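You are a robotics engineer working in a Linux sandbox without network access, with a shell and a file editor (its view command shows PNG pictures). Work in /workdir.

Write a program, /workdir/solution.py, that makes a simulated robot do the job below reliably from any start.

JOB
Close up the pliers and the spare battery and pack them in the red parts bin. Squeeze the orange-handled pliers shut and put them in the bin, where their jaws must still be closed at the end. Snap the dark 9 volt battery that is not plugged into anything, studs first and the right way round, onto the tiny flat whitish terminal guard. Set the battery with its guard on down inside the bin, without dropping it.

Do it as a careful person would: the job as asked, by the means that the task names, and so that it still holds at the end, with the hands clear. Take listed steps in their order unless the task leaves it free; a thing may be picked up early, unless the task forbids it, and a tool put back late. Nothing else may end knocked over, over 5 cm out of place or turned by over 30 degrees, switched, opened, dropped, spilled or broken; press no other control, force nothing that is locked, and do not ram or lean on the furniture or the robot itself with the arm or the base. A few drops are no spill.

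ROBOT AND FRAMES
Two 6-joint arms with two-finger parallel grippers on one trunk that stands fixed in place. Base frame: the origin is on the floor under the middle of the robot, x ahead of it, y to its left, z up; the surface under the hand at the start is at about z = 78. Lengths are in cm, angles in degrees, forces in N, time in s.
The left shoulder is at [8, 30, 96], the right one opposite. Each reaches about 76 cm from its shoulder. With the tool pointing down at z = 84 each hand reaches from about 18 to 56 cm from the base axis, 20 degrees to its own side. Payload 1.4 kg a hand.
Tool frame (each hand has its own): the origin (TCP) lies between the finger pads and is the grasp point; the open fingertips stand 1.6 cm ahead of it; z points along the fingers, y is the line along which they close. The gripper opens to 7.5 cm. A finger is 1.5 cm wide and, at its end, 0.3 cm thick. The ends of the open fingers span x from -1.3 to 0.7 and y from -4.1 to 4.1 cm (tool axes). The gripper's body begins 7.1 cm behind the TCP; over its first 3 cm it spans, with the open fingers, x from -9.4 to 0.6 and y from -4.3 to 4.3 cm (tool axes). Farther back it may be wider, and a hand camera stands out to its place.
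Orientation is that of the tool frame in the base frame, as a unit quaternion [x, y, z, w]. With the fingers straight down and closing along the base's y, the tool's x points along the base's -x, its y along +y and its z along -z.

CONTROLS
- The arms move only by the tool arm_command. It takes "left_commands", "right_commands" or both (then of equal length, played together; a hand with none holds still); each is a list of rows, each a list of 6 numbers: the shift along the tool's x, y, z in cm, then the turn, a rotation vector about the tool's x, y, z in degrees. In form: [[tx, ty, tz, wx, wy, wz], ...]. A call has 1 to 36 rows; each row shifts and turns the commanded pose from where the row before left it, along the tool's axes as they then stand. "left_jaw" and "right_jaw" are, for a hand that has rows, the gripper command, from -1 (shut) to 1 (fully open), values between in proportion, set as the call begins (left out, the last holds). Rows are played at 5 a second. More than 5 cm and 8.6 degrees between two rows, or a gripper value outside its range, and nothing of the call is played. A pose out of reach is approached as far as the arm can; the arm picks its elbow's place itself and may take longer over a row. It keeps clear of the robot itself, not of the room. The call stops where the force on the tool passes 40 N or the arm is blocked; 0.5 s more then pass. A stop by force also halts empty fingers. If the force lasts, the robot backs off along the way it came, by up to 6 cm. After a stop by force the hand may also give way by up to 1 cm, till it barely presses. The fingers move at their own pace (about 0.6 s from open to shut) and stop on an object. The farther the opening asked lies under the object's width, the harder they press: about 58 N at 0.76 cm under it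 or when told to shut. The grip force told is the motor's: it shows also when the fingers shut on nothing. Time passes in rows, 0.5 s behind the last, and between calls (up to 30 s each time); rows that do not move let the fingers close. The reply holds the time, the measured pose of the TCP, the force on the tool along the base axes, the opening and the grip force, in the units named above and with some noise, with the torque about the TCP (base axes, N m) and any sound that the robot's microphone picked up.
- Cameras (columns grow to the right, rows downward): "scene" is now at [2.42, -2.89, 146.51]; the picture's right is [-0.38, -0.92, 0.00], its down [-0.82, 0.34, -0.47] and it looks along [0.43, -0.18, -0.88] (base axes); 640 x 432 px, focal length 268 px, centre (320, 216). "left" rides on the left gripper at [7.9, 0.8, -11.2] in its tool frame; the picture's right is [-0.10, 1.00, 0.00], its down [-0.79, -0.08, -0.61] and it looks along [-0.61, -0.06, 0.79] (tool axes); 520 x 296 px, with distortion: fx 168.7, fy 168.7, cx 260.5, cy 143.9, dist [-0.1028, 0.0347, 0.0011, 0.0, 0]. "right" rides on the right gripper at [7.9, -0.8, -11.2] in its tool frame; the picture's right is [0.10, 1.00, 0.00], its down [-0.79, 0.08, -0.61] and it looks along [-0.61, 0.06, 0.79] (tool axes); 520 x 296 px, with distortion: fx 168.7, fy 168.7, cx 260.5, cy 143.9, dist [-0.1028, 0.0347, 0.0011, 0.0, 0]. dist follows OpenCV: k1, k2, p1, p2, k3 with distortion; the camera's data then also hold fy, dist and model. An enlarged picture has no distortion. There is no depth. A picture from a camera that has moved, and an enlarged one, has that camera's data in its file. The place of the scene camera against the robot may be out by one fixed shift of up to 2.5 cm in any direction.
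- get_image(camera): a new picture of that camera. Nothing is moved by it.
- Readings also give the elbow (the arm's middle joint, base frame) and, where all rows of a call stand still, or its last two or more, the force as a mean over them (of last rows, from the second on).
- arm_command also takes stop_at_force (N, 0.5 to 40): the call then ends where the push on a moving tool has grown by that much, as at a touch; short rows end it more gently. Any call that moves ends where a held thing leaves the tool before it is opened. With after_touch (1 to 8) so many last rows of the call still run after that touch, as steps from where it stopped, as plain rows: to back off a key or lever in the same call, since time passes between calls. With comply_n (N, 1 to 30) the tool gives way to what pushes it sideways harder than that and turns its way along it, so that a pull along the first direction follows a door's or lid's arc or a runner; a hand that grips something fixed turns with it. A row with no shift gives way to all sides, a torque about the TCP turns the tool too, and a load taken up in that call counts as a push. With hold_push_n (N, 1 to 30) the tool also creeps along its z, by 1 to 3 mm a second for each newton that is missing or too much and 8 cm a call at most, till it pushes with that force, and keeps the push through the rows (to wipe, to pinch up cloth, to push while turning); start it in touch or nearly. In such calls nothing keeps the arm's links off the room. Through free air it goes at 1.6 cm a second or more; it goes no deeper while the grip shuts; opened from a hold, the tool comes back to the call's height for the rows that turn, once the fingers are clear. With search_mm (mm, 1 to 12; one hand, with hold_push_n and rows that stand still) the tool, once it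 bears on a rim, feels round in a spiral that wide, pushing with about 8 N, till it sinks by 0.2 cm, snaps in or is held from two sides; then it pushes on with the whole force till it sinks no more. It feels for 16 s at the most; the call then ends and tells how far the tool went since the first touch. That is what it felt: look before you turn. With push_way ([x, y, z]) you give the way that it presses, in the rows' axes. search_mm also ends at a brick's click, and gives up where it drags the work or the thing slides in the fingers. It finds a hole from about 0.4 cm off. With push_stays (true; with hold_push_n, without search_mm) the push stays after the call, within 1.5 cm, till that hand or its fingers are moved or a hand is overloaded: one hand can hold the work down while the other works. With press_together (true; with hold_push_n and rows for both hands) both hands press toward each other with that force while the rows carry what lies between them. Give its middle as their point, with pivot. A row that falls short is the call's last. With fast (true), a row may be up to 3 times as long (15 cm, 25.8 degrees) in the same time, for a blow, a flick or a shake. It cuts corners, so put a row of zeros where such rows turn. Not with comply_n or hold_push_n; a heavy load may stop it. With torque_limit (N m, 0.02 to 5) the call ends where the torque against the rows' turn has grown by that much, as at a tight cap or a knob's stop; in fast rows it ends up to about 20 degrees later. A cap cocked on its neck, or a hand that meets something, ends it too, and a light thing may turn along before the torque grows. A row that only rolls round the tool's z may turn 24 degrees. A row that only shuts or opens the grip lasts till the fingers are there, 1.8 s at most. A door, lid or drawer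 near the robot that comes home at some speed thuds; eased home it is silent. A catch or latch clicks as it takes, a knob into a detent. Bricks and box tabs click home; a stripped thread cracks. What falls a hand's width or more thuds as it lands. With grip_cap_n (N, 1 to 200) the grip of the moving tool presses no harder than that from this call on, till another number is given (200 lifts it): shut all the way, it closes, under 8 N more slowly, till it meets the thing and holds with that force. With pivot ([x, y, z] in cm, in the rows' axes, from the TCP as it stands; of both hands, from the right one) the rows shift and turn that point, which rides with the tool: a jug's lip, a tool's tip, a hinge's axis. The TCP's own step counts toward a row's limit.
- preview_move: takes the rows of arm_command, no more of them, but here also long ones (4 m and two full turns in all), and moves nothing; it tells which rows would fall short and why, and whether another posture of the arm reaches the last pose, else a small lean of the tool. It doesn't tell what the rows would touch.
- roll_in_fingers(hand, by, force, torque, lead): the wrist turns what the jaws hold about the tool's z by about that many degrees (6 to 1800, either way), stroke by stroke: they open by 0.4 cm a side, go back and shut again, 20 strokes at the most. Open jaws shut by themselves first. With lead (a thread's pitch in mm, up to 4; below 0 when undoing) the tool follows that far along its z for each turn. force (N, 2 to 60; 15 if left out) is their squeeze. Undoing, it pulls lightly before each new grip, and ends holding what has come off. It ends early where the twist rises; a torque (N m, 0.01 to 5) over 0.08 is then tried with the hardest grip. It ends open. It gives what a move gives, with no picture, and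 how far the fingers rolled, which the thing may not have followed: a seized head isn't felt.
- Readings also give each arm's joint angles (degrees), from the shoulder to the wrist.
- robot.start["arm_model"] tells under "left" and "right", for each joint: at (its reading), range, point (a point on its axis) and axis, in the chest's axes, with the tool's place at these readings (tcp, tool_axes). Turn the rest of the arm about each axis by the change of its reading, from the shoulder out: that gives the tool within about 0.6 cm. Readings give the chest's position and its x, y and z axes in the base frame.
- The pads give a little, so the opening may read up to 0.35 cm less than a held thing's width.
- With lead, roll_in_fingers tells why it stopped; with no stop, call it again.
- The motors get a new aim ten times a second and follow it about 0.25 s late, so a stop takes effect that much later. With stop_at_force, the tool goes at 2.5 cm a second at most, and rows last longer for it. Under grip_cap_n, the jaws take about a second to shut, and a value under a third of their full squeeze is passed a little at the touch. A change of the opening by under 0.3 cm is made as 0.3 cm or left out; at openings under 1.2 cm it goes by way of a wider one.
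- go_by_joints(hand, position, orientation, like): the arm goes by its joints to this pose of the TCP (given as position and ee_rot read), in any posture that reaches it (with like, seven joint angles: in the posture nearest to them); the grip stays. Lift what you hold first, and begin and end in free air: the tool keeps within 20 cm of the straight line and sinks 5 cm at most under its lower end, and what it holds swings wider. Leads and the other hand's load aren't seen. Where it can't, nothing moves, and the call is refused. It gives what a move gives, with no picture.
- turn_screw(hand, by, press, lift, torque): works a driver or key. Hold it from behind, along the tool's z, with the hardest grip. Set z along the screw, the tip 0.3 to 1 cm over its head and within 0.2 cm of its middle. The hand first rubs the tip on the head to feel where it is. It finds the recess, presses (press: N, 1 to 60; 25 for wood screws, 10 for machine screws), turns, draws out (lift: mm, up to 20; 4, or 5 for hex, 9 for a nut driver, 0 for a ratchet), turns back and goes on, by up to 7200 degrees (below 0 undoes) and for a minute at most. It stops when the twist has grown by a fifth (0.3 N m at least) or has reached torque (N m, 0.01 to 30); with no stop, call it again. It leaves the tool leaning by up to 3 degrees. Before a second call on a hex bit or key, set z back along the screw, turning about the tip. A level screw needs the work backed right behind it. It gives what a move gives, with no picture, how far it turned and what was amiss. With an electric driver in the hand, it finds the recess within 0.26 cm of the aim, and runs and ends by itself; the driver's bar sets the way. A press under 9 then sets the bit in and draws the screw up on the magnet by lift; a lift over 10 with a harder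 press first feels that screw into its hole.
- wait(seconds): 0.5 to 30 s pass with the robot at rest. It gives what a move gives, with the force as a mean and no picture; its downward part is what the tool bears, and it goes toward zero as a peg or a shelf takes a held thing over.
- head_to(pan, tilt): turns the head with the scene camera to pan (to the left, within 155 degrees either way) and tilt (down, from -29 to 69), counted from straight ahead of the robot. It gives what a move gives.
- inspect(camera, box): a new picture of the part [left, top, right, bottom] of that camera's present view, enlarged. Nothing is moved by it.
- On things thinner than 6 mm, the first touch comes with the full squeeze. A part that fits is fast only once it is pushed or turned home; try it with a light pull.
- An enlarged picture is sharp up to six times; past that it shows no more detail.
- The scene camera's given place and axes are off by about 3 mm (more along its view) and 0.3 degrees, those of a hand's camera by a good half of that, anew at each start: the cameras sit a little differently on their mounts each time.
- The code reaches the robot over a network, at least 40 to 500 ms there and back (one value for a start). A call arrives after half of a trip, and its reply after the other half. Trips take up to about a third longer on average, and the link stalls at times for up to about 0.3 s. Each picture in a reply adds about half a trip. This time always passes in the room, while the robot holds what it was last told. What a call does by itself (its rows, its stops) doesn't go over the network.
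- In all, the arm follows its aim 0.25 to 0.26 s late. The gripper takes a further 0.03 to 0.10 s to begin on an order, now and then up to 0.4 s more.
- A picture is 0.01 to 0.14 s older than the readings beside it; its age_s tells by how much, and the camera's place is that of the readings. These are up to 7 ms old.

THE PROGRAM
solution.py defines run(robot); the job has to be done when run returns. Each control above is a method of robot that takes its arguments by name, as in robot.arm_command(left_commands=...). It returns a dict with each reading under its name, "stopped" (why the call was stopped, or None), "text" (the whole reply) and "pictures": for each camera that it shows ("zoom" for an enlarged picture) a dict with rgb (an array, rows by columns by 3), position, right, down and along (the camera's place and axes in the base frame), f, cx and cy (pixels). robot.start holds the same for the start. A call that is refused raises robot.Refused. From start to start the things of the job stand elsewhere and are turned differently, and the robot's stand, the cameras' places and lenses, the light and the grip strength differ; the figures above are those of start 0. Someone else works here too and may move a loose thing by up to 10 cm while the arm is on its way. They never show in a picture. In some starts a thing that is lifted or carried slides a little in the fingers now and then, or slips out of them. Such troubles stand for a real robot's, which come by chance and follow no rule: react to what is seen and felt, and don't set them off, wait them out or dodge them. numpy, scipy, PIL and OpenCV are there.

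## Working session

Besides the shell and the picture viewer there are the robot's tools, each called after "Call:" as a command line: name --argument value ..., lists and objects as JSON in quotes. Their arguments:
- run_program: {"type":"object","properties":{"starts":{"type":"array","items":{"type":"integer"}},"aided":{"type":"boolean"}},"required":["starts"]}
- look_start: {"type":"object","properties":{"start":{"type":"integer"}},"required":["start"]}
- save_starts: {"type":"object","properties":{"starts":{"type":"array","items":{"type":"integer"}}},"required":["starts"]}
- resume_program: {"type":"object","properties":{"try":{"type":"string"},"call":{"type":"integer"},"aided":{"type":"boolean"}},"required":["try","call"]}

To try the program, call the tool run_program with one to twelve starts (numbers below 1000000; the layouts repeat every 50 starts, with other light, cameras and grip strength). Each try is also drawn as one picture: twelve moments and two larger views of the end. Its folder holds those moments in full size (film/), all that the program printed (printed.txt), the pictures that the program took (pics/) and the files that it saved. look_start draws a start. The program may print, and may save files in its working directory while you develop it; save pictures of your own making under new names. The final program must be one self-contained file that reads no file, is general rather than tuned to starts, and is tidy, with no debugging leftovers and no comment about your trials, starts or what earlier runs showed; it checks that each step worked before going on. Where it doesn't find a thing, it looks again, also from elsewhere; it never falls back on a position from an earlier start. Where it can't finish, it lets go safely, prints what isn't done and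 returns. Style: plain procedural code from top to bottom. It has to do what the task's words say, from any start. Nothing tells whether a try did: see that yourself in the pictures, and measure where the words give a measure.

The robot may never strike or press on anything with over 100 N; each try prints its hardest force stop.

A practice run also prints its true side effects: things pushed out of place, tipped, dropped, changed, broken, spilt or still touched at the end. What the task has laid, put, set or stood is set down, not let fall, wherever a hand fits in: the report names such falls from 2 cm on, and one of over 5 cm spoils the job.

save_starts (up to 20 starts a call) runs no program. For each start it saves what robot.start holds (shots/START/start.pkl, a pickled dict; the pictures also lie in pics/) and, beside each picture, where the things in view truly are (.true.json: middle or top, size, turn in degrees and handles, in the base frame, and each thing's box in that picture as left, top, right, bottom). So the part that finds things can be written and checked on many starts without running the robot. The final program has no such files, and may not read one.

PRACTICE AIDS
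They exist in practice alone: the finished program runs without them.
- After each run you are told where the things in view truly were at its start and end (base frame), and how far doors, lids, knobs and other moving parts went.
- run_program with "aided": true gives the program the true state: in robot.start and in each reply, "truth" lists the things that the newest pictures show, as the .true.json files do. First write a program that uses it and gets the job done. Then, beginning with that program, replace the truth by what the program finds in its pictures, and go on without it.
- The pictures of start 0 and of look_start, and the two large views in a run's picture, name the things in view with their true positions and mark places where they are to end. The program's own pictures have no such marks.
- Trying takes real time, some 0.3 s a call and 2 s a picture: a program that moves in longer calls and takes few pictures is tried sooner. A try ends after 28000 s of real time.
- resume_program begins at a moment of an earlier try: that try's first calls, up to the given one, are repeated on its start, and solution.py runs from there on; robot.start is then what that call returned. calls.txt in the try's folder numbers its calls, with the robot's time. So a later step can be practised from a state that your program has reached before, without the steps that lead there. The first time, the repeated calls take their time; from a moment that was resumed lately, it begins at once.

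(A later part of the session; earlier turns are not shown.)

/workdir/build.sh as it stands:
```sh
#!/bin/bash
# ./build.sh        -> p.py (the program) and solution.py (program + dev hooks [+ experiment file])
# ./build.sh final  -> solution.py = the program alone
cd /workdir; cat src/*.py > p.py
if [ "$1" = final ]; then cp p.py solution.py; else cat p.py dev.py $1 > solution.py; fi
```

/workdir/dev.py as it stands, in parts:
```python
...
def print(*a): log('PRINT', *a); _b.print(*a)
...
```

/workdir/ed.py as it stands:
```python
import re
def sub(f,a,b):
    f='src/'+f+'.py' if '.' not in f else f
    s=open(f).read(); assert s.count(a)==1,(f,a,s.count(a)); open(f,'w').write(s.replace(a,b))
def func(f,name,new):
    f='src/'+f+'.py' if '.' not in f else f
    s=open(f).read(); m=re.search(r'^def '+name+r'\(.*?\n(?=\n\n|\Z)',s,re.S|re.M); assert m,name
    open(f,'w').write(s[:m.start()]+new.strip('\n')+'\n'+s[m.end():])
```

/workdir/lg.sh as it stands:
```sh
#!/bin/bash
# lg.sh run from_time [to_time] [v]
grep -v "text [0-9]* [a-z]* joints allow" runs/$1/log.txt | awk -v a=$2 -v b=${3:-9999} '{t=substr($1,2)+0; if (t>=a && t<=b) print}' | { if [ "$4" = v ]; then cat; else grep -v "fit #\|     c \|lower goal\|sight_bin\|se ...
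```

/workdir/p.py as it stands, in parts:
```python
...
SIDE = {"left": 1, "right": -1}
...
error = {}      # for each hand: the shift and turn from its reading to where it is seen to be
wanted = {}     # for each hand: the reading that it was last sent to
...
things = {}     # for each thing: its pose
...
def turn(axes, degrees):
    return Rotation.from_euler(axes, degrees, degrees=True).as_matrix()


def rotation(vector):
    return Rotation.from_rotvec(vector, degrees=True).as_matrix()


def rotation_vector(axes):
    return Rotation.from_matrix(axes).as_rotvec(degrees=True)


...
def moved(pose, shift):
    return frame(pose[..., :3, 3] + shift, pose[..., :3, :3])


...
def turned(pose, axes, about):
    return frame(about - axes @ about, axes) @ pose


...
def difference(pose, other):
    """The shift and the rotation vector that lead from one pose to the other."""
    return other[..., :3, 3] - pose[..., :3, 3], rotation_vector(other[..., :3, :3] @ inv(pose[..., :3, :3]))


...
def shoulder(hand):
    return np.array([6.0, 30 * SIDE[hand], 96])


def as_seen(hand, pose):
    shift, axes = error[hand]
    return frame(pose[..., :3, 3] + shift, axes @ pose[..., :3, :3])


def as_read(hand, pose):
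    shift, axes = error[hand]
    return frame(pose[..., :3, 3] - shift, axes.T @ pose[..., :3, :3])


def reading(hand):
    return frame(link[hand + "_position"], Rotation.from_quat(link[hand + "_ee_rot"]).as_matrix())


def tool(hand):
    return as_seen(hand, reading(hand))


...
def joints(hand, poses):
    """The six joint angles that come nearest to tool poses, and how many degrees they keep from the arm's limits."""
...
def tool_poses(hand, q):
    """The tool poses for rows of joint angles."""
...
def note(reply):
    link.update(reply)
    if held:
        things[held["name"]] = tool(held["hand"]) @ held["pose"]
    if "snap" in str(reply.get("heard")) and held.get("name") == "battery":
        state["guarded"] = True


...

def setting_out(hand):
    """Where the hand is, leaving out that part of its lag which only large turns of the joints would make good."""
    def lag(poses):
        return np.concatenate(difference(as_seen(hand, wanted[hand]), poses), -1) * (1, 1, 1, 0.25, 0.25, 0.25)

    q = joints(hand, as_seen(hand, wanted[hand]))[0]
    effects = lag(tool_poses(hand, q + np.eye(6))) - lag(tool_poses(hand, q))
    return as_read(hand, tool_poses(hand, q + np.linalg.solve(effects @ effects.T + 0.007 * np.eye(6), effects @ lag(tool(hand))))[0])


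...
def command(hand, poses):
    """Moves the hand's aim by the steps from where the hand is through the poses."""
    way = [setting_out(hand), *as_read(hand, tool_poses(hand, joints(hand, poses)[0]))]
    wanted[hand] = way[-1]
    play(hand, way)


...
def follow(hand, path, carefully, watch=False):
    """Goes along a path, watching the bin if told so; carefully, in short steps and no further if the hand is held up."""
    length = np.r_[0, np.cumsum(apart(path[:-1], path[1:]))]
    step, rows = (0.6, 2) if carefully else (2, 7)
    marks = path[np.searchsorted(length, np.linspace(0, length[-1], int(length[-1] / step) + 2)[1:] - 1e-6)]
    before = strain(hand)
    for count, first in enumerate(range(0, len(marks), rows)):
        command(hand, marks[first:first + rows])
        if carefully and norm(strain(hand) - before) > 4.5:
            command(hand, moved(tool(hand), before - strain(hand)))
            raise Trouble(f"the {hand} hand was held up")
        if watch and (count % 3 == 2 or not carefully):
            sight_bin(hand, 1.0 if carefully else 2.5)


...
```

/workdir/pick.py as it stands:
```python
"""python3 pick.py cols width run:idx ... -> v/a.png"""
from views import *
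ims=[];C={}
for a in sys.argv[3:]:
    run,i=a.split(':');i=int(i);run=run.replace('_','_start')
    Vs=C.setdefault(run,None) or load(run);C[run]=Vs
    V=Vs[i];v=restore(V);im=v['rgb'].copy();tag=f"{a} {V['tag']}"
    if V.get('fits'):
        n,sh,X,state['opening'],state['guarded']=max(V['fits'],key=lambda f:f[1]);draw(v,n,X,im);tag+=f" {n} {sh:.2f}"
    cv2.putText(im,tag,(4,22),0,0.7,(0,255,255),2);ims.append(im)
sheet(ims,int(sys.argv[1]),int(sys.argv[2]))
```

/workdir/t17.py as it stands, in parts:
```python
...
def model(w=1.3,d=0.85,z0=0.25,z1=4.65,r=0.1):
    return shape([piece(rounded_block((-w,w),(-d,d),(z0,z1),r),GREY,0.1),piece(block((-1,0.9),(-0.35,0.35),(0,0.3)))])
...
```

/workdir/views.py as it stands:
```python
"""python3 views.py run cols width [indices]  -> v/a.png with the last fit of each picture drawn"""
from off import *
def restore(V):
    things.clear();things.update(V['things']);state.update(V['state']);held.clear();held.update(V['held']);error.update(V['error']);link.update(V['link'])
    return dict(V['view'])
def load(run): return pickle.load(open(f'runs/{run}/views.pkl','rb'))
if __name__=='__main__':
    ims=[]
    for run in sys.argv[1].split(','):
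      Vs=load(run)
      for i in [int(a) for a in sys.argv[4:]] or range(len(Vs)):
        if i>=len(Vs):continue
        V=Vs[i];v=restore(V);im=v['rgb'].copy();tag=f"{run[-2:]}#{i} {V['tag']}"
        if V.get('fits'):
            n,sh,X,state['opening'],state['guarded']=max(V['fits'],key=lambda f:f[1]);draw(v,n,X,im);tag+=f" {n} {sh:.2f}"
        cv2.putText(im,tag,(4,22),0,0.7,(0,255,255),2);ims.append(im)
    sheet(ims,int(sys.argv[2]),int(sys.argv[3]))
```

```bash
cd /workdir && ./lg.sh 033_start6 104 123 v; sed -n '95,104p' runs/033_start6/calls.txt | cut -c1-260; python3 - <<'EOF'
from views import *
Vs=load('033_start6')
for i,V in enumerate(Vs):
    if 60<V['link']['clock']<136: print(i,V['tag'],round(V['link']['clock']),[(f[0],round(f[1],2)) for f in V.get('fits',[])][-1:],end=' | ')
EOF
```

```text
[106] fit #18 right bin 0.95 moved [ 0.14 -0.08 -0.32] [0.08 0.09 0.01]
[106] fit #18 right bin 0.95 moved [-0. 0. -0.] [ 0.01 0. -0. ]
[106] sight_bin -> right True err [-2.21 0.57 -0.89] [-2.32 0.01 6.34]
[110] sight_bin -> right False err [-2.21 0.57 -0.89] [-2.32 0.01 6.34]
[112] fit #19 right pliers 0.77 moved [-0.01 -0.05 -0.05] [-0.34 -0.42 0.53]
[112] fit #19 right pliers 0.18 moved [-0.03 -0.06 0.16] [-0.31 1.14 1.25]
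[112] fit #19 right pliers 0.26 moved [-0.01 -0.1 0.02] [-0.05 0.56 0.57]
[112] fit #19 right pliers 0.18 moved [ 0. -0.05 0.11] [-0.24 0.94 1.42]
[112] fit #19 right pliers 0.22 moved [-0.07 0.08 0.05] [ 1.04 0.05 -0.14]
[112] fit #19 right pliers 0.19 moved [-0.02 0.07 0.03] [ 1.13 -0.3 -0.53]
[112] fit #19 right pliers 0.36 moved [-0.14 0.1 0.11] [3.48 0.87 1.42]
[112] fit #19 right pliers 0.30 moved [-0.16 0.05 0.23] [2.98 0.69 0.5 ]
[112] fit #19 right pliers 0.31 moved [-0.05 -0.02 -0.05] [2.56 0.7 0.82]
[112] fit #19 right pliers 0.64 moved [ 0.03 0.48 -0.39] [6.84 1.18 2.89]
[112] fit #19 right pliers 0.59 moved [ 0.06 0.36 -0.44] [4.3 0.95 2.32]
[112] fit #19 right pliers 0.78 moved [ 0.08 0.32 -0.18] [3.04 0.23 2.31]
[112] fit #19 right pliers 0.79 moved [-0.13 1.29 -0.5 ] [4.36 0.39 2.01]
[112] fit #19 right pliers 0.81 moved [0.01 0. 0.08] [-1.14 -1.05 0.71]
[112] fit #19 right pliers 0.75 moved [-0.26 0.81 0.06] [ 1.15 -0.67 0.46]
[112] fit #19 right pliers 0.78 moved [-0.05 -0.34 0.32] [-5.39 -2.09 -0.84]
[112] fit #19 right pliers 0.65 moved [-0.36 0.34 0.18] [-1.11 -0.46 -1.11]
[112] fit #19 right pliers 0.74 moved [-0.07 -0.7 0.33] [-8.76 -2.58 -2.28]
[112] fit #19 right pliers 0.64 moved [-0.43 -0.47 0.88] [-6.28 -1.01 -2.61]
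[112] fit #19 right pliers 0.19 moved [-0.03 -0.35 0.38] [-1.82 -0.3 -0.52]
[112] fit #19 right pliers 0.25 moved [-0.11 0.2 -0.37] [1.69 0.85 0.51]
[112] fit #19 right pliers 0.12 moved [ 0. 0.08 -0.07] [ 1.13 0.31 -0.01]
[112] fit #19 right pliers 0.10 moved [-0. -0.01 -0. ] [0.11 0.02 0.2 ]
[112] fit #19 right pliers 0.09 moved [ 0. -0.08 0.03] [-0.16 -0.06 -0.23]
[112] fit #19 right pliers 0.12 moved [-0.01 -0.14 0.1 ] [-0.97 -0.23 -0.24]
[112] fit #19 right pliers 0.11 moved [ 0.01 0.09 -0.04] [0.33 0.13 0.15]
[112] fit #19 right pliers 0.13 moved [ 0.01 -0.02 -0.02] [-0. -0.02 0.03]
[112] fit #19 right pliers 0.79 moved [0.2 0. 0.03] [-1.03 -1.28 3.28]
[112] fit #19 right pliers 0.66 moved [-0.13 0.6 0.03] [1.76 0.02 2.51]
[112] fit #19 right pliers 0.79 moved [-0.16 0.01 0.14] [-1.29 -0.79 -1.74]
[112] fit #19 right pliers 0.79 moved [-0.09 -0.48 0.28] [-1.42 -0.85 -1.68]
[112] check_grip -> slid 0.26 gap 6.25 in tool [-3.1 0.41 4.19] now [ 52.52 -12.97 82.92] y-71.4 t14.9 TRUE [53.5, -9.9, 84.0] y-72.0 t17 pivot [53.7, -14.3, 83.6] open -0.0
[118] lower goal [50.46 -8.59 80.96]
[118] text 101 stopped in row 1 (right hand): the held thing left the tool; the commanded pose is now the measured one
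[118] !! arm_command 101 stopped in row 1 (right hand): the held thing left the tool; the commanded pose is now the measured one None
[119] c [50.59 -8.54 84.79] r [ 0.2 -0.27 -0.05] F [1.3, 1.1, -0.6] gap 0.0 strain [0. 0. 0.] 
[119] PRINT Trouble: the pliers slipped out of the fingers.
[123] route -> right to [ 33.79 -37.43 98.11] q [-25. -1. 105. 63. 33. -66.] least 3.17 top 106 call 105
95 111.8 s arm_command
96 112.0 s inspect
97 115.1 s arm_command
98 116.0 s arm_command
99 117.0 s arm_command
100 117.9 s arm_command
101 119.3 s arm_command
102 120.4 s arm_command
103 121.4 s arm_command
104 122.5 s arm_command
12 right 60 [('pliers', np.float64(0.55))] | 13 right 64 [('pliers', np.float64(0.53))] | 14 right 84 [('pliers', np.float64(0.92))] | 15 right 94 [('bin', np.float64(1.0))] | 16 right 96 [('pliers', np.float64(0.72))] | 17 right 102 [('bin', np.float64(0.75))] | 18 right 106 [('bin', np.float64(0.95))] | 19 right 112 [('pliers', np.float64(0.79))] | 20 scene 134 [] | 21 scene 134 [('bin', np.float64(0.99))] | 22 scene 134 [] | 23 scene 134 [('pliers', np.float64(0.67))] | 24 scene 134 [('battery', np.float64(0.94))] | 25 scene 134 [('guard', np.float64(1.0))] | 26 left 134 [('bin', np.float64(0.99))] | 27 right 134 [('bin', np.float64(0.91))] | 28 scene 134 [] | 
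```

```bash
cd /workdir && python3 pick.py 3 560 033_6:14 033_6:16 033_6:19 033_6:23 033_6:18 033_6:17
```

```text
(no output)
```

View /workdir/v/a.png

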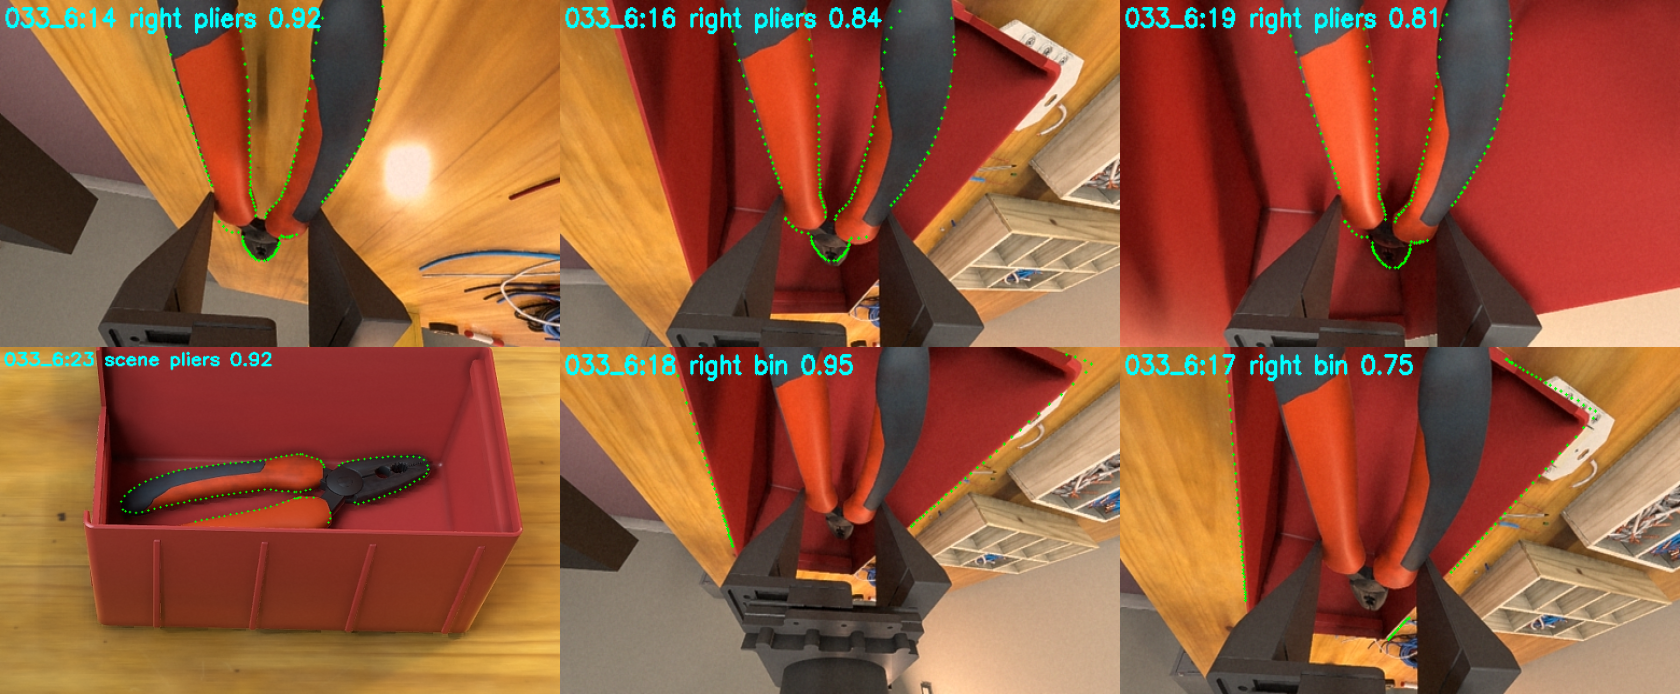

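```bash
cd /workdir && ./lg.sh 033_start20 326 475 v | grep -v "     c \|set_gap\|find ->" | cut -c1-150 | head -70
```

```text
[326] fit #74 left battery 1.00 moved [-0.02 -0.03 0.12] [ 0.63 -0.83 -0.73]
[326] look -> left battery [30.12 12.03 78.4 ] y-60.7 t0.0 err [-0.81 0.19 -0.15] [ 1.21 -0.83 -1.51] TRUE [30.6, 12.1, 80.7] y-61.0 t0
[326] choose -> battery right width 2.6 grip z [ 0. 0.17 -0.98] goal [ 51.35 -15.58 78.89] y-90.6 t4.8 final True
[326] route -> left to [35.19 38.19 98.85] q [ 25. -1. 105. 63. -33. 66.] least 3.16 top 99 call 296
[340] route -> right to [29.91 11.91 87.07] q [60. 55. 47. 69. -8. 32.] least 2.41 top 99 call 301
[349] fit #75 right bin 0.21 moved [-1.15 -0.35 0.91] [-0.47 -1.27 4.22]
[349] fit #75 right bin 0.21 moved [0.01 0. 0.01] [ 0. -0.02 0. ]
[349] PRINT Trouble: the bin has been moved.
[349] route -> right to [ 35.25 -38.34 98.9 ] q [-25. -1. 105. 63. 33. -66.] least 3.27 top 99 call 308
[360] fit #82 left bin 1.00 moved [-0.37 1.2 0.36] [-0.19 0.17 0.36]
[360] fit #82 left bin 1.00 moved [-0. 0. 0.] [-0. 0. -0.]
[360] sight_bin -> left True err [-0.18 -0.1 -0.39] [ 1.41 -1. -1.86]
[360] fit #83 right bin 0.91 moved [ 0.01 -0.12 0.05] [-0.01 0.04 -0.05]
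[360] fit #83 right bin 0.91 moved [-0. -0. 0.] [-0. 0. -0.]
[360] sight_bin -> right True err [-0.75 -0.24 -0.17] [1.28 2.79 2.38]
[360] choose -> battery right width 2.6 grip z [ 0. 0.17 -0.98] goal [ 51.64 -15.79 78.91] y-91.0 t3.8 final True
[370] route -> right to [29.98 11.04 87.07] q [59. 52. 52. 67. -8. 32.] least 2.41 top 99 call 323
[380] fit #85 right bin 0.20 moved [-1.21 -0.24 0.49] [ 0.01 -0.89 4.26]
[380] fit #85 right bin 0.20 moved [0.01 0. 0.02] [-0.02 -0.01 0.01]
[380] PRINT Trouble: the bin has been moved.
[380] route -> right to [ 35.25 -38.24 98.83] q [-25. -1. 105. 63. 33. -66.] least 3.23 top 99 call 330
[390] fit #92 left bin 1.00 moved [-0. 0.42 -0. ] [0.01 0.01 0.01]
[390] fit #92 left bin 1.00 moved [-0. 0. 0.] [-0. 0. -0.]
[390] sight_bin -> left True err [-0.17 -0.09 -0.4 ] [ 1.4 -1.01 -1.88]
[390] fit #93 right bin 0.91 moved [-0.05 -0.46 -0.02] [-0.05 0.03 0.06]
[390] fit #93 right bin 0.91 moved [-0. -0. 0.] [-0. -0. -0.]
[390] sight_bin -> right True err [-0.75 -0.21 -0.19] [1.33 2.75 2.33]
[390] choose -> battery right width 2.6 grip z [ 0. 0.17 -0.98] goal [ 51.25 -15.28 78.94] y-91.6 t5.6 final True
[401] route -> right to [29.98 11.04 87.07] q [59. 52. 52. 67. -8. 32.] least 2.41 top 99 call 345
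[411] fit #95 right bin 0.18 moved [-1.5 -0.41 0.43] [-0.01 -0.78 4.48]
[411] fit #95 right bin 0.19 moved [0.01 0. 0.01] [-0.01 -0.01 0. ]
[411] PRINT Trouble: the bin has been moved.
[411] route -> right to [ 35.25 -38.21 98.81] q [-25. -1. 105. 63. 33. -66.] least 3.47 top 99 call 352
[421] fit #99 left bin 1.00 moved [-0.01 0.4 -0.01] [-0.01 0.01 -0.05]
[421] fit #99 left bin 1.00 moved [ 0. 0. -0.] [ 0. -0. -0.]
[421] sight_bin -> left True err [-0.21 -0.08 -0.38] [ 1.42 -1.02 -1.83]
[421] fit #100 right bin 0.92 moved [ 0.05 -0.42 0.03] [ 0.04 -0.05 -0.08]
[421] fit #100 right bin 0.92 moved [ 0. 0. -0.] [0. 0. 0.]
[421] sight_bin -> right True err [-0.74 -0.24 -0.18] [1.29 2.8 2.41]
[421] route -> right to [45.26 -7.81 96.25] q [30. 43. 48. 76. -1. -7.] least 3.67 top 99 call 361
[431] fit #101 right bin 0.89 moved [ 0.26 0.42 -0.12] [ 3.15 -0.48 0.76]
[431] fit #101 right bin 0.89 moved [-0. 0. 0.] [ 0. 0. -0.]
[431] sight_bin -> right True err [-0.9 -1.93 -0.13] [-1.88 3.31 3.07]
[431] look_out -> right [45.11 -9.35 96.24] shown 461
[431] fit #103 right pliers 0.91 moved [-0.21 0.02 0.32] [ 0. -0. -0.34]
[431] fit #103 right pliers 0.91 moved [-0.04 -0.01 0.05] [ 0. -0. -0.02]
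[431] fit #103 right pliers 0.63 moved [-0.08 0.02 -0.03] [-0. 0. 0.56]
[431] fit #103 right pliers 0.66 moved [-0.2 -0.03 -0.02] [-0.01 -0. 1.15]
[431] fit #104 right battery 0.75 moved [ 0.1 -0.22 0.17] [ 0.58 -0.61 0.7 ]
[431] route -> right to [ 35.1 -39.93 98.87] q [-25. -1. 105. 63. 33. -66.] least 3.04 top 99 call 368
[438] choose -> battery right width 2.6 grip z [ 0. 0.17 -0.98] goal [ 51.33 -15.61 78.88] y-91.0 t4.3 final True
[445] route -> right to [29.84 11.44 87.07] q [60. 54. 49. 65. -8. 33.] least 2.41 top 99 call 374
[455] fit #106 right bin 0.91 moved [ 1.43 -0.43 -1.64] [ 3.25 0.42 -0.99]
[455] fit #106 right bin 0.91 moved [-0. 0. 0.] [0. 0. 0.]
[455] sight_bin -> right True err [-0.09 -2.41 0.03] [-5.13 3.03 2.46]
[455] fit #107 right battery 1.00 moved [-0.18 -0.15 0.52] [0.02 0.63 4.27]
[455] look -> right battery [29.73 11.59 78.4 ] y-61.6 t0.0 err [-0.16 -2.41 -0.48] [-5.13 2.4 2.43] TRUE [30.6, 12.1, 80.7] y-61.0 t0
[458] fit #108 right battery 1.00 moved [-0.12 -0.08 0.18] [0.2 0.33 0.18]
[458] look -> right battery [29.72 11.6 78.4 ] y-61.4 t0.0 err [-0.19 -2.39 -0.67] [-5.33 2.08 2.41] TRUE [30.6, 12.1, 80.7] y-61.0 t0
[458] lower goal [29.51 11.48 83.07]
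[460] c [29.54 11.55 85.67] r [-0.01 -0.03 -0.08] F [-0.4, 0.5, -0.5] gap 4.18 strain [-0.02 0.04 0.3 ] 
[460] c [29.55 11.44 85.1 ] r [-0.15 0.05 -0.09] F [-2.7, -3.8, -0.6] gap 4.18 strain [-0.05 0.11 0.27] 
[461] c [29.54 11.6 84.81] r [ 0.28 -0.2 -0.04] F [2.9, 5.2, 1.3] gap 4.18 strain [-0.08 0.01 -0.03] 
[462] c [29.43 11.36 84.14] r [-0.03 -0.03 0.28] F [2.0, 4.1, 0.5] gap 4.18 strain [0. 0.14 0.04] 
[463] c [29.5 11.5 84.08] r [ 0.23 -0.09 0.19] F [-0.9, -1.5, 1.0] gap 4.18 strain [ 0. 0.11 -0.2 ] 
[464] c [29.6 11.53 83.94] r [ 0.38 -0.17 0.08] F [-5.9, -9.9, -0.6] gap 4.18 strain [-0.09 0.07 -0.36] 
[465] c [29.49 11.57 83.75] r [ 0.25 -0.09 -0.04] F [-3.5, -6.1, 0.5] gap 4.18 strain [-0.07 -0.02 -0.48] 
[466] c [29.31 11.51 83.44] r [-0.16 0.04 0.16] F [-5.7, -10.9, -0.1] gap 4.18 strain [ 0.12 -0.05 -0.47] 
[466] c [29.58 11.56 82.99] r [ 0.13 -0.11 -0.07] F [-2.7, -2.5, 0.9] gap 4.18 strain [ 0.04 -0.13 -0.32] 
[466] lower -> right height -0.07 off [ 0.07 0.07 -0.07] [ 0.13 -0.11 -0.07] F [-2.7, -2.5, 0.9]
```

```bash
cd /workdir && cat views.py && cat > t60.py <<'EOF'
from views import *
import glob,pickle
data={}
for d in sorted(glob.glob('runs/029_start*')+glob.glob('runs/031_start*')+glob.glob('runs/033_start*')):
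    Vs=load(d[5:])
    for i,V in enumerate(Vs):
        F=V.get('fits',[])
        h=V['tag']
        if h!='scene' and F and F[-1][0]=='bin' and F[-1][1]>0.8 and 'bin' in V['things']:
            restore(V)
            T=things['bin']@inv(F[-1][2])@tool(h)
            data.setdefault((d[5:],h),[]).append((V['link']['clock'],reading(h),T,np.array(V['link'][h+'_joint angles']),things['bin'].copy(),V['held'].get('hand')==h))
pickle.dump(data,open('errdata.pkl','wb'))
print(len(data),sum(map(len,data.values())))
EOF
python3 t60.py
```

```text
"""python3 views.py run cols width [indices]  -> v/a.png with the last fit of each picture drawn"""
from off import *
def restore(V):
    things.clear();things.update(V['things']);state.update(V['state']);held.clear();held.update(V['held']);error.update(V['error']);link.update(V['link'])
    return dict(V['view'])
def load(run): return pickle.load(open(f'runs/{run}/views.pkl','rb'))
if __name__=='__main__':
    ims=[]
    for run in sys.argv[1].split(','):
      Vs=load(run)
      for i in [int(a) for a in sys.argv[4:]] or range(len(Vs)):
        if i>=len(Vs):continue
        V=Vs[i];v=restore(V);im=v['rgb'].copy();tag=f"{run[-2:]}#{i} {V['tag']}"
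        if V.get('fits'):
            n,sh,X,state['opening'],state['guarded']=max(V['fits'],key=lambda f:f[1]);draw(v,n,X,im);tag+=f" {n} {sh:.2f}"
        cv2.putText(im,tag,(4,22),0,0.7,(0,255,255),2);ims.append(im)
    sheet(ims,int(sys.argv[2]),int(sys.argv[3]))
64 1022
```

```bash
cd /workdir && cat > t61.py <<'EOF'
from views import *
data=pickle.load(open('errdata.pkl','rb'))
def bearing(h,P): d=P[:3,3]-shoulder(h); return np.degrees(np.arctan2(d[1],d[0]))
rows=[]
for (run,h),L in data.items():
    for a,b in zip(L,L[1:]):
        if abs(a[3]-b[3]).max()<25: continue
        sa,ra=difference(a[1],a[2]); sb,rb=difference(b[1],b[2])
        Rs=turn('z',b[3][0]-a[3][0]); Rb=turn('z',bearing(h,b[1])-bearing(h,a[1])); Rt=b[1][:3,:3]@a[1][:3,:3].T
        rows.append((abs(b[3][0]-a[3][0]),*[norm(rb-p) for p in (ra,Rs@ra,Rb@ra,Rt@ra,(Rs@ra+Rt@ra)/2,(Rb@ra+Rt@ra)/2,0*ra)],norm(sb-sa),norm(sb)))
rows=np.array(rows)
print('fixed swing bearing tool mix mixb zero | shift fixed, zero')
for lo,hi in ((0,20),(20,45),(45,200)):
    r=rows[(rows[:,0]>=lo)&(rows[:,0]<hi)]
    print(lo,hi,len(r),'mean',r[:,1:].mean(0).round(2),'p90',np.percentile(r[:,1:],90,axis=0).round(2),'max',r[:,1:].max(0).round(1))
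EOF
python3 t61.py
```

```text
fixed swing bearing tool mix mixb zero | shift fixed, zero
0 20 162 mean [1.1 1.2 1.1 1.9 1.3 1.3 3.3 0.5 1.6] p90 [2.1 2.1 2.  3.7 2.4 2.3 5.  0.9 2.2] max [4.1 4.2 4.1 8.8 4.5 4.5 7.2 1.7 3.9]
20 45 209 mean [1.6 1.6 1.2 2.2 1.6 1.4 3.1 0.7 1.6] p90 [2.8 3.1 2.1 4.4 3.2 2.6 4.8 1.1 2.3] max [6.5 5.5 3.7 9.5 5.  5.  6.4 2.3 4.2]
45 200 145 mean [2.4 2.8 1.8 2.6 2.3 1.8 3.1 0.9 1.7] p90 [4.2 5.4 3.1 4.7 4.1 3.  5.  1.5 2.4] max [5.4 8.1 4.5 7.5 6.8 4.7 6.6 2.3 2.8]
```

```bash
cd /workdir && cat > t62.py <<'EOF'
from views import *
data=pickle.load(open('errdata.pkl','rb'))
for h in SIDE: error[h]=(np.zeros(3),np.eye(3))
def J(h,R):
    q=joints(h,R)[0]; P=tool_poses(h,q)[0]
    s,a=difference(P,tool_poses(h,q+np.eye(6)))
    return np.c_[np.c_[s,a].T,np.eye(6)]
def bearing(h,P): d=P[:3,3]-shoulder(h); return np.degrees(np.arctan2(d[1],d[0]))
pre={k:[(J(k[1],a[1]),np.concatenate(difference(a[1],a[2]))) for a in L] for k,L in data.items()}
def test(sq,sh,st,noise,drift):
    rows=[]
    for (run,h),L in data.items():
        x=np.zeros(12);P=np.diag(np.r_[sq,[sh]*3,[st]*3]**2);P0=P.copy();last=None
        for k,(a,(H,y)) in enumerate(zip(L,pre[run,h])):
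            if last is not None:
                P=P+drift*P0*min(abs(a[3]-L[k-1][3]).max()/60,1)
                p=H@x+last
                if abs(a[3]-L[k-1][3]).max()>25:
                    yb=pre[run,h][k-1][1]; Rb=turn('z',bearing(h,a[1])-bearing(h,L[k-1][1]))
                    rows.append((abs(a[3][0]-L[k-1][3][0]),norm((p-y)[3:]),norm((p-y)[:3]),norm((H@x-y)[3:]),norm((H@x-y)[:3]),norm((yb-y)[3:]),norm((yb-y)[:3]),norm(Rb@yb[3:]-y[3:])))
            K=P@H.T@inv(H@P@H.T+np.diag(np.array([noise[0]]*3+[noise[1]]*3)**2));x=x+K@(y-H@x);P=P-K@H@P;last=y-H@x
    rows=np.array(rows)
    for lo,hi in ((0,45),(45,200)):
        r=rows[(rows[:,0]>=lo)&(rows[:,0]<hi)]
        print('  ',lo,hi,len(r),'mean',r[:,1:].mean(0).round(2),'p90',np.percentile(r[:,1:],90,axis=0).round(2),'max',r[:,1:].max(0).round(1))
print('model+res(rot,pos) model(rot,pos) fixed(rot,pos) bearing')
for args in (([1,1,1,2,2,2],1.5,.3,(.4,.8),0),([1,1,1,2,2,2],1.5,.3,(.4,.8),0.1),([.5,.5,.5,2,2,2],1.5,.3,(.4,.8),0.1),([1.5]*6,1.5,.3,(.05,.1),10)):
    print(args);test(np.array(args[0]),*args[1:])
EOF
python3 t62.py
```

```text
model+res(rot,pos) model(rot,pos) fixed(rot,pos) bearing
([1, 1, 1, 2, 2, 2], 1.5, 0.3, (0.4, 0.8), 0)
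   0 45 371 mean [0.9 0.5 0.9 0.5 1.4 0.6 1.1] p90 [1.7 0.8 1.7 0.8 2.4 1.  2. ] max [3.3 1.4 3.3 1.7 6.5 2.3 4.1]
   45 200 145 mean [1.2 0.6 0.9 0.5 2.4 0.9 1.8] p90 [1.9 1.  1.7 0.9 4.2 1.5 3.1] max [3.1 1.6 2.5 1.5 5.4 2.3 4.5]
([1, 1, 1, 2, 2, 2], 1.5, 0.3, (0.4, 0.8), 0.1)
   0 45 371 mean [0.9 0.5 0.9 0.5 1.4 0.6 1.1] p90 [1.7 0.9 1.6 0.8 2.4 1.  2. ] max [3.2 1.4 3.1 1.4 6.5 2.3 4.1]
   45 200 145 mean [1.2 0.6 1.1 0.6 2.4 0.9 1.8] p90 [2.  1.  1.9 0.9 4.2 1.5 3.1] max [3.5 1.6 2.6 1.5 5.4 2.3 4.5]
([0.5, 0.5, 0.5, 2, 2, 2], 1.5, 0.3, (0.4, 0.8), 0.1)
   0 45 371 mean [0.9 0.5 0.9 0.5 1.4 0.6 1.1] p90 [1.7 0.8 1.6 0.8 2.4 1.  2. ] max [3.2 1.4 3.1 1.3 6.5 2.3 4.1]
   45 200 145 mean [1.2 0.6 1.1 0.5 2.4 0.9 1.8] p90 [2.  1.  1.9 0.9 4.2 1.5 3.1] max [4.  1.5 2.9 1.4 5.4 2.3 4.5]
([1.5, 1.5, 1.5, 1.5, 1.5, 1.5], 1.5, 0.3, (0.05, 0.1), 10)
   0 45 371 mean [0.9 0.6 0.9 0.6 1.4 0.6 1.1] p90 [1.8 0.9 1.8 0.9 2.4 1.  2. ] max [3.5 1.5 3.5 1.5 6.5 2.3 4.1]
   45 200 145 mean [1.3 0.7 1.3 0.7 2.4 0.9 1.8] p90 [2.1 1.2 2.1 1.2 4.2 1.5 3.1] max [3.5 2.2 3.5 2.2 5.4 2.3 4.5]
```

```bash
cd /workdir && cat >> t62.py <<'EOF'
def test2(sq,sh,noise,keep):
    rows=[]
    for (run,h),L in data.items():
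        A=[];B=[]
        for k,(a,(H,y)) in enumerate(zip(L,pre[run,h])):
            H=H[:,:9]
            if k and abs(a[3]-L[k-1][3]).max()>25:
                w=np.array([noise[0]]*3+[noise[1]]*3)
                HH=np.vstack([h_/w[:,None] for h_ in A[-keep:]]);yy=np.concatenate([b/w for b in B[-keep:]])
                x=np.linalg.solve(HH.T@HH+np.diag(np.r_[sq,[sh]*3]**-2.),HH.T@yy)
                p=B[-1]+(H-A[-1])@x
                rows.append((abs(a[3][0]-L[k-1][3][0]),norm((p-y)[3:]),norm((p-y)[:3])))
            A.append(H);B.append(y)
    rows=np.array(rows)
    for lo,hi in ((0,45),(45,200)):
        r=rows[(rows[:,0]>=lo)&(rows[:,0]<hi)]
        print('  ',lo,hi,len(r),'mean',r[:,1:].mean(0).round(2),'p90',np.percentile(r[:,1:],90,axis=0).round(2),'max',r[:,1:].max(0).round(1))
np.set_printoptions(precision=2)
for args in (([1,1,1,2,2,2],1.5,(.4,.8),1),([1,1,1,1,1,1],1.5,(.4,.8),1),([1,1,1,1,1,1],1.5,(1,1),1),([1,1,1,1,1,1],1,(1,1),1000),([1,1,1,2,2,2],1.5,(.4,.8),1000)):
    print(args);test2(*args)
EOF
python3 t62.py | tail -15
```

```text
([1, 1, 1, 2, 2, 2], 1.5, (0.4, 0.8), 1)
   0 45 371 mean [0.95 0.54] p90 [1.7  0.94] max [3.2 1.4]
   45 200 145 mean [1.33 0.71] p90 [2.12 1.13] max [4.1 1.8]
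([1, 1, 1, 1, 1, 1], 1.5, (0.4, 0.8), 1)
   0 45 371 mean [1.   0.58] p90 [1.8 1. ] max [3.3 1.5]
   45 200 145 mean [1.41 0.82] p90 [2.32 1.33] max [3.5 2. ]
([1, 1, 1, 1, 1, 1], 1.5, (1, 1), 1)
   0 45 371 mean [1.03 0.57] p90 [1.81 0.98] max [3.6 1.5]
   45 200 145 mean [1.46 0.8 ] p90 [2.42 1.27] max [3.6 2.1]
([1, 1, 1, 1, 1, 1], 1, (1, 1), 1000)
   0 45 371 mean [0.97 0.55] p90 [1.77 0.91] max [3.3 1.5]
   45 200 145 mean [1.3  0.72] p90 [2.08 1.18] max [3.2 2. ]
([1, 1, 1, 2, 2, 2], 1.5, (0.4, 0.8), 1000)
   0 45 371 mean [0.96 0.51] p90 [1.72 0.84] max [3.5 1.4]
   45 200 145 mean [1.24 0.58] p90 [2.02 1.02] max [3.4 1.7]
```

```bash
cd /workdir && cat > t63.py <<'EOF'
from views import *
data=pickle.load(open('errdata.pkl','rb'))
for h in SIDE: error[h]=(np.zeros(3),np.eye(3))
def J(h,q):
    s,a=difference(tool_poses(h,q),tool_poses(h,q+np.eye(6)))
    return np.c_[s,a].T
def test(sq,pos,rot,n):
    rows=[]
    for (run,h),L in data.items():
        for a,b in zip(L,L[1:]):
            if abs(a[3]-b[3]).max()<25: continue
            y=np.concatenate(difference(a[1],a[2]));qa,qb=joints(h,np.array([a[1],b[1]]))[0]
            for k in range(n):
                H0,H1=J(h,qa+(qb-qa)*k/n)*sq,J(h,qa+(qb-qa)*(k+1)/n)*sq
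                y=y+(H1-H0)@H0.T@np.linalg.solve(H0@H0.T+np.diag([pos]*3+[rot]*3),y)
            d=y-np.concatenate(difference(b[1],b[2]))
            rows.append((abs(a[3][0]-b[3][0]),norm(d[3:]),norm(d[:3])))
    rows=np.array(rows)
    for lo,hi in ((0,45),(45,200)):
        r=rows[(rows[:,0]>=lo)&(rows[:,0]<hi)]
        print('  ',lo,hi,len(r),'mean',r[:,1:].mean(0).round(2),'p90',np.percentile(r[:,1:],90,axis=0).round(2),'max',r[:,1:].max(0).round(1))
for args in (([1,1,1,2,2,2],2.4,.6,1),([1,1,1,2,2,2],2.4,.6,6),([1,1,1,2,2,2],2.4,.1,6),([1,1,1,2,2,2],1,1,6),([.5,.5,.5,2,2,2],2.4,.6,6),([0,0,0,2,2,2],2.4,.6,6)):
    print(args);test(np.array(args[0]),*args[1:])
EOF
python3 t63.py
```

```text
([1, 1, 1, 2, 2, 2], 2.4, 0.6, 1)
   0 45 371 mean [0.9 0.5] p90 [1.7 0.9] max [3.2 1.4]
   45 200 145 mean [1.3 0.7] p90 [2.1 1.1] max [4.1 1.8]
([1, 1, 1, 2, 2, 2], 2.4, 0.6, 6)
   0 45 371 mean [1.  0.5] p90 [1.7 0.9] max [3.2 1.4]
   45 200 145 mean [1.4 0.7] p90 [2.2 1.1] max [4.3 1.8]
([1, 1, 1, 2, 2, 2], 2.4, 0.1, 6)
   0 45 371 mean [1.  0.5] p90 [1.8 0.9] max [3.3 1.5]
   45 200 145 mean [1.4 0.7] p90 [2.2 1.2] max [4.7 1.8]
([1, 1, 1, 2, 2, 2], 1, 1, 6)
   0 45 371 mean [1.  0.6] p90 [1.8 0.9] max [3.3 1.6]
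   45 200 145 mean [1.4 0.8] p90 [2.2 1.3] max [3.9 1.8]
([0.5, 0.5, 0.5, 2, 2, 2], 2.4, 0.6, 6)
   0 45 371 mean [1.  0.5] p90 [1.8 0.9] max [3.2 1.5]
   45 200 145 mean [1.4 0.7] p90 [2.1 1. ] max [4.8 1.9]
([0, 0, 0, 2, 2, 2], 2.4, 0.6, 6)
   0 45 371 mean [1.  0.5] p90 [1.8 0.8] max [3.2 1.5]
   45 200 145 mean [1.4 0.7] p90 [2.2 1. ] max [5. 2.]
```

```bash
cd /workdir && cp -r src bak/src_c7 && cat > e1.py <<'EOF'
import sys; sys.path.insert(0,'/workdir')
from ed import *
func('d_motion','setting_out','''def joint_effects(hand, q):
    """How the tool shifts and turns (rows) for a degree of each joint (columns)."""
    return np.concatenate(difference(tool_poses(hand, q), tool_poses(hand, q + np.eye(6))), -1).T


def carry_error(hand, start):
    """Much of the error in a hand's readings lies in its joints' zeros, so it changes on the way from the start."""
    old, new = (joint_effects(hand, q) * (1, 1, 1, 2, 2, 2) for q in joints(hand, np.array([start, tool(hand)]))[0])
    off = np.r_[error[hand][0], rotation_vector(error[hand][1])]
    off += (new - old) @ old.T @ np.linalg.solve(old @ old.T + np.diag((2.4, 2.4, 2.4, 0.6, 0.6, 0.6)), off)
    error[hand] = off[:3], rotation(off[3:])
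    note({})


def setting_out(hand):
    """Where the hand is, leaving out that part of its lag which only large turns of the joints would make good."""
    q, weights = joints(hand, as_seen(hand, wanted[hand]))[0], np.array((1, 1, 1, 0.25, 0.25, 0.25))
    effects, lag = joint_effects(hand, q).T * weights, np.concatenate(difference(wanted[hand], reading(hand))) * weights
    return as_read(hand, tool_poses(hand, q + np.linalg.solve(effects @ effects.T + 0.007 * np.eye(6), effects @ lag))[0])
''')
sub('d_motion','''        command(hand, marks[first:first + rows])
''','''        start = tool(hand)
        command(hand, marks[first:first + rows])
        carry_error(hand, start)
''')
EOF
cat > t64.py <<'EOF'
from views import *
Vs=load('033_start20')
out=[]
for V in Vs[10:100:9]:
    restore(V)
    for h in SIDE:
        wanted[h]=turned(moved(reading(h),(.2,-.1,.3)),rotation((.5,-1,.7)),reading(h)[:3,3]); out.append(setting_out(h))
import sys
if sys.argv[1]=='a': np.save('v/so.npy',out)
else: print(abs(np.array(out)-np.load('v/so.npy')).max())
EOF
python3 t64.py a && python3 e1.py && ./build.sh && python3 t64.py b; ./lg.sh 033_start28 50 204 | cut -c1-175 | head -50
```

```text
0.0024433327115005454
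[56] look -> right pliers [ 42.19 -15.77 78. ] y-69.1 t0.0 err [ 0.99 -1.29 -0.34] [ 1.72 0.35 -2.36] TRUE [41.0, -10.5, 78.9] y-69.0 t0 pivot [41.3, -15.0, 78.9] open 0.0
[56] choose -> pliers left width 6.5 grip z [ 0.64 -0.04 -0.77] goal [63.77 -7.69 78.89] y-80.1 t17.8 final True
[56] route -> right to [ 36.99 -39.29 98.66] q [-25. -1. 105. 63. 33. -66.] least 3.62 top 99 call 44
[69] route -> left to [ 40.66 -11.37 83.61] q [-47. 39. 93. 10. -16. 15.] least 2.20 top 99 call 50
[80] PRINT Trouble: the pliers cannot be seen in the expected place.
[86] route -> left to [37.93 37.2 98.78] q [ 25. -1. 105. 63. -33. 66.] least 3.38 top 99 call 61
[96] find -> bin [60.78 -2.79 78. ] y171.8 t0.0 share 0.90 open 0 head -0.41 TRUE [59.7, -1.8, 84.2] y172.0 t0
[96] find -> pliers None share 0.58 open 0 head -0.41 TRUE [44.7, -15.2, 78.9] y-99.0 t0 pivot [42.8, -19.2, 78.9] open 4.3
[96] find -> battery [59.36 19.19 78. ] y-90.0 t0.0 share 0.83 open 0 head -0.41 TRUE [58.0, 20.0, 80.3] y-90.0 t0
[96] find -> guard [53.37 17.52 78. ] y-153.1 t0.0 share 1.00 open 0 head -0.41 TRUE [52.5, 18.5, 78.3] y-153.0 t0
[96] route -> right to [ 27.84 -12.88 92.7 ] q [ 45. -18. 136. 28. -9. 9.] least 3.43 top 99 call 75
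[112] look_out -> right [ 27.42 -12.79 92.58] shown 513
[112] find -> pliers None share 0.58 open 0 head -0.41 TRUE [44.7, -15.2, 78.9] y-99.0 t0 pivot [42.8, -19.2, 78.9] open 4.3
[112] route -> right to [ 36.47 -39.45 99.1 ] q [-25. -1. 105. 63. 33. -66.] least 3.41 top 99 call 82
[124] route -> right to [36.79 2.26 91.03] q [ 52. 40. 66. 70. -26. 80.] least 4.32 top 99 call 85
[134] look_out -> right [37.04 2.7 90.9 ] shown 485
[134] find -> pliers None share 0.20 open 0 head -0.41 TRUE [44.7, -15.2, 78.9] y-99.0 t0 pivot [42.8, -19.2, 78.9] open 4.3
[134] route -> right to [ 36.66 -39.01 98.91] q [-25. -1. 105. 63. 33. -66.] least 4.24 top 99 call 92
[144] route -> left to [28.41 -0.72 92. ] q [-50. -1. 125. 17. -17. 17.] least 5.95 top 99 call 96
[154] look_out -> left [28.68 -1.15 91.69] shown 445
[154] find -> pliers [ 43.23 -19.55 78. ] y-97.6 t0.0 share 0.73 open 6 head -0.41 TRUE [44.7, -15.2, 78.9] y-99.0 t0 pivot [42.8, -19.2, 78.9] open 4.3
[154] route -> left to [37.59 36.92 98.6 ] q [ 25. -1. 105. 63. -33. 66.] least 6.00 top 99 call 104
[173] route -> right to [ 42.7 -23.48 83.68] q [ 10. 27. 104. 51. -10. 104.] least 2.83 top 99 call 111
[183] look -> right pliers [ 43.23 -19.55 78. ] y-97.6 t0.0 err [ 0.58 -0.64 -0.03] [ 0.31 0.93 -2.97] TRUE [44.7, -15.2, 78.9] y-99.0 t0 pivot [42.8, -19.2, 78.9] open 4.3
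[186] look -> right pliers [ 43.31 -19.64 78. ] y-97.6 t0.0 err [ 0.58 -0.64 -0.15] [ 0.32 0.93 -2.97] TRUE [44.7, -15.2, 78.9] y-99.0 t0 pivot [42.8, -19.2, 78.9] open 4.3
[193] lower -> right height -0.10 off [-0.2 -0.07 -0.1 ] [-0.01 0.46 -0. ] F [-1.5, -0.4, 0.9]
[203] look -> right pliers [ 43.23 -19.53 78. ] y-97.5 t0.0 err [ 0.58 -0.64 -0.12] [ 0.34 0.92 -2.97] TRUE [44.5, -15.1, 78.9] y-97.0 t0 pivot [42.7, -19.2, 78.9] open 0.0
[203] choose -> pliers left width 6.5 grip z [ 0.64 -0.04 -0.77] goal [63.6 -7.69 78.98] y-81.2 t18.1 final True
[203] route -> right to [ 36.58 -38.64 98.88] q [-25. -1. 105. 63. 33. -66.] least 3.30 top 99 call 135
```

```bash
cd /workdir && python3 - <<'EOF'
from views import *
Vs=load('033_start28')
for i,V in enumerate(Vs):
    if 50<V['link']['clock']<156: print(i,V['tag'],round(V['link']['clock']),V['T']['orange combination pliers']['centre'],[(f[0][:3],round(float(f[1]),2),f[3]) for f in V.get('fits',[])])
EOF
grep "^\[[5-8][0-9]\]" runs/033_start28/log.txt | grep "text\|!!" | cut -c1-200
```

```text
12 right 56 [41.0, -10.5, 78.9] [('pli', 0.96, 0), ('pli', 0.96, 0), ('pli', 0.75, 3), ('pli', 0.72, 6)]
13 left 80 [44.7, -15.2, 78.9] [('bin', 1.0, 0), ('bin', 1.0, 0)]
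14 left 80 [44.7, -15.2, 78.9] [('pli', 0.15, 0), ('pli', 0.15, 0), ('pli', 0.16, 3), ('pli', 0.16, 6)]
15 scene 96 [44.7, -15.2, 78.9] []
16 scene 96 [44.7, -15.2, 78.9] [('bin', 0.9, 0)]
17 scene 96 [44.7, -15.2, 78.9] []
18 scene 96 [44.7, -15.2, 78.9] [('pli', 0.2, 0), ('pli', 0.21, 0), ('pli', 0.2, 3), ('pli', 0.2, 6)]
19 scene 96 [44.7, -15.2, 78.9] [('pli', 0.34, 30), ('pli', 0.3, 30), ('pli', 0.36, 15), ('pli', 0.33, 15), ('pli', 0.45, 0), ('pli', 0.52, 0), ('pli', 0.53, 0), ('pli', 0.53, 0), ('pli', 0.58, 3), ('pli', 0.49, 6)]
20 scene 96 [44.7, -15.2, 78.9] [('bat', 0.83, 0)]
21 scene 96 [44.7, -15.2, 78.9] [('gua', 1.0, 0)]
22 left 96 [44.7, -15.2, 78.9] [('bin', 1.0, 0), ('bin', 1.0, 0)]
23 right 96 [44.7, -15.2, 78.9] [('bin', 0.99, 0), ('bin', 0.99, 0)]
24 right 112 [44.7, -15.2, 78.9] [('bin', 0.98, 0), ('bin', 0.98, 0)]
25 right 112 [44.7, -15.2, 78.9] []
26 right 112 [44.7, -15.2, 78.9] [('pli', 0.17, 0), ('pli', 0.15, 0), ('pli', 0.16, 3), ('pli', 0.15, 6)]
27 right 112 [44.7, -15.2, 78.9] [('pli', 0.27, 30), ('pli', 0.35, 30), ('pli', 0.46, 15), ('pli', 0.45, 15), ('pli', 0.39, 0), ('pli', 0.48, 0), ('pli', 0.51, 0), ('pli', 0.53, 0), ('pli', 0.58, 3), ('pli', 0.51, 6)]
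28 right 134 [44.7, -15.2, 78.9] [('bin', 0.99, 0), ('bin', 0.99, 0)]
29 right 134 [44.7, -15.2, 78.9] []
30 right 134 [44.7, -15.2, 78.9] [('pli', 0.2, 0), ('pli', 0.19, 0), ('pli', 0.2, 3), ('pli', 0.18, 6)]
31 left 154 [44.7, -15.2, 78.9] [('bin', 1.0, 0), ('bin', 0.99, 0)]
32 left 154 [44.7, -15.2, 78.9] []
33 left 154 [44.7, -15.2, 78.9] [('pli', 0.18, 0), ('pli', 0.19, 0), ('pli', 0.2, 3), ('pli', 0.2, 6)]
34 left 154 [44.7, -15.2, 78.9] [('pli', 0.38, 30), ('pli', 0.24, 30), ('pli', 0.46, 15), ('pli', 0.43, 15), ('pli', 0.61, 0), ('pli', 0.45, 0), ('pli', 0.6, 0), ('pli', 0.6, 0), ('pli', 0.66, 3), ('pli', 0.73, 6)]
```

```bash
cd /workdir && python3 pick.py 3 560 033_28:12 033_28:14 033_28:19 033_28:27 033_28:29 033_28:34; ls runs/033_start28/ runs/033_start28/film | head -40
```

```text
runs/033_start28/:
calls.txt
film
film.png
log.txt
pics
printed.txt
solution.py
views.pkl

runs/033_start28/film:
00_0s.png
01_35s.png
02_60s.png
03_95s.png
04_143s.png
05_183s.png
06_260s.png
07_322s.png
08_452s.png
09_618s.png
10_688s.png
11_785s.png
```

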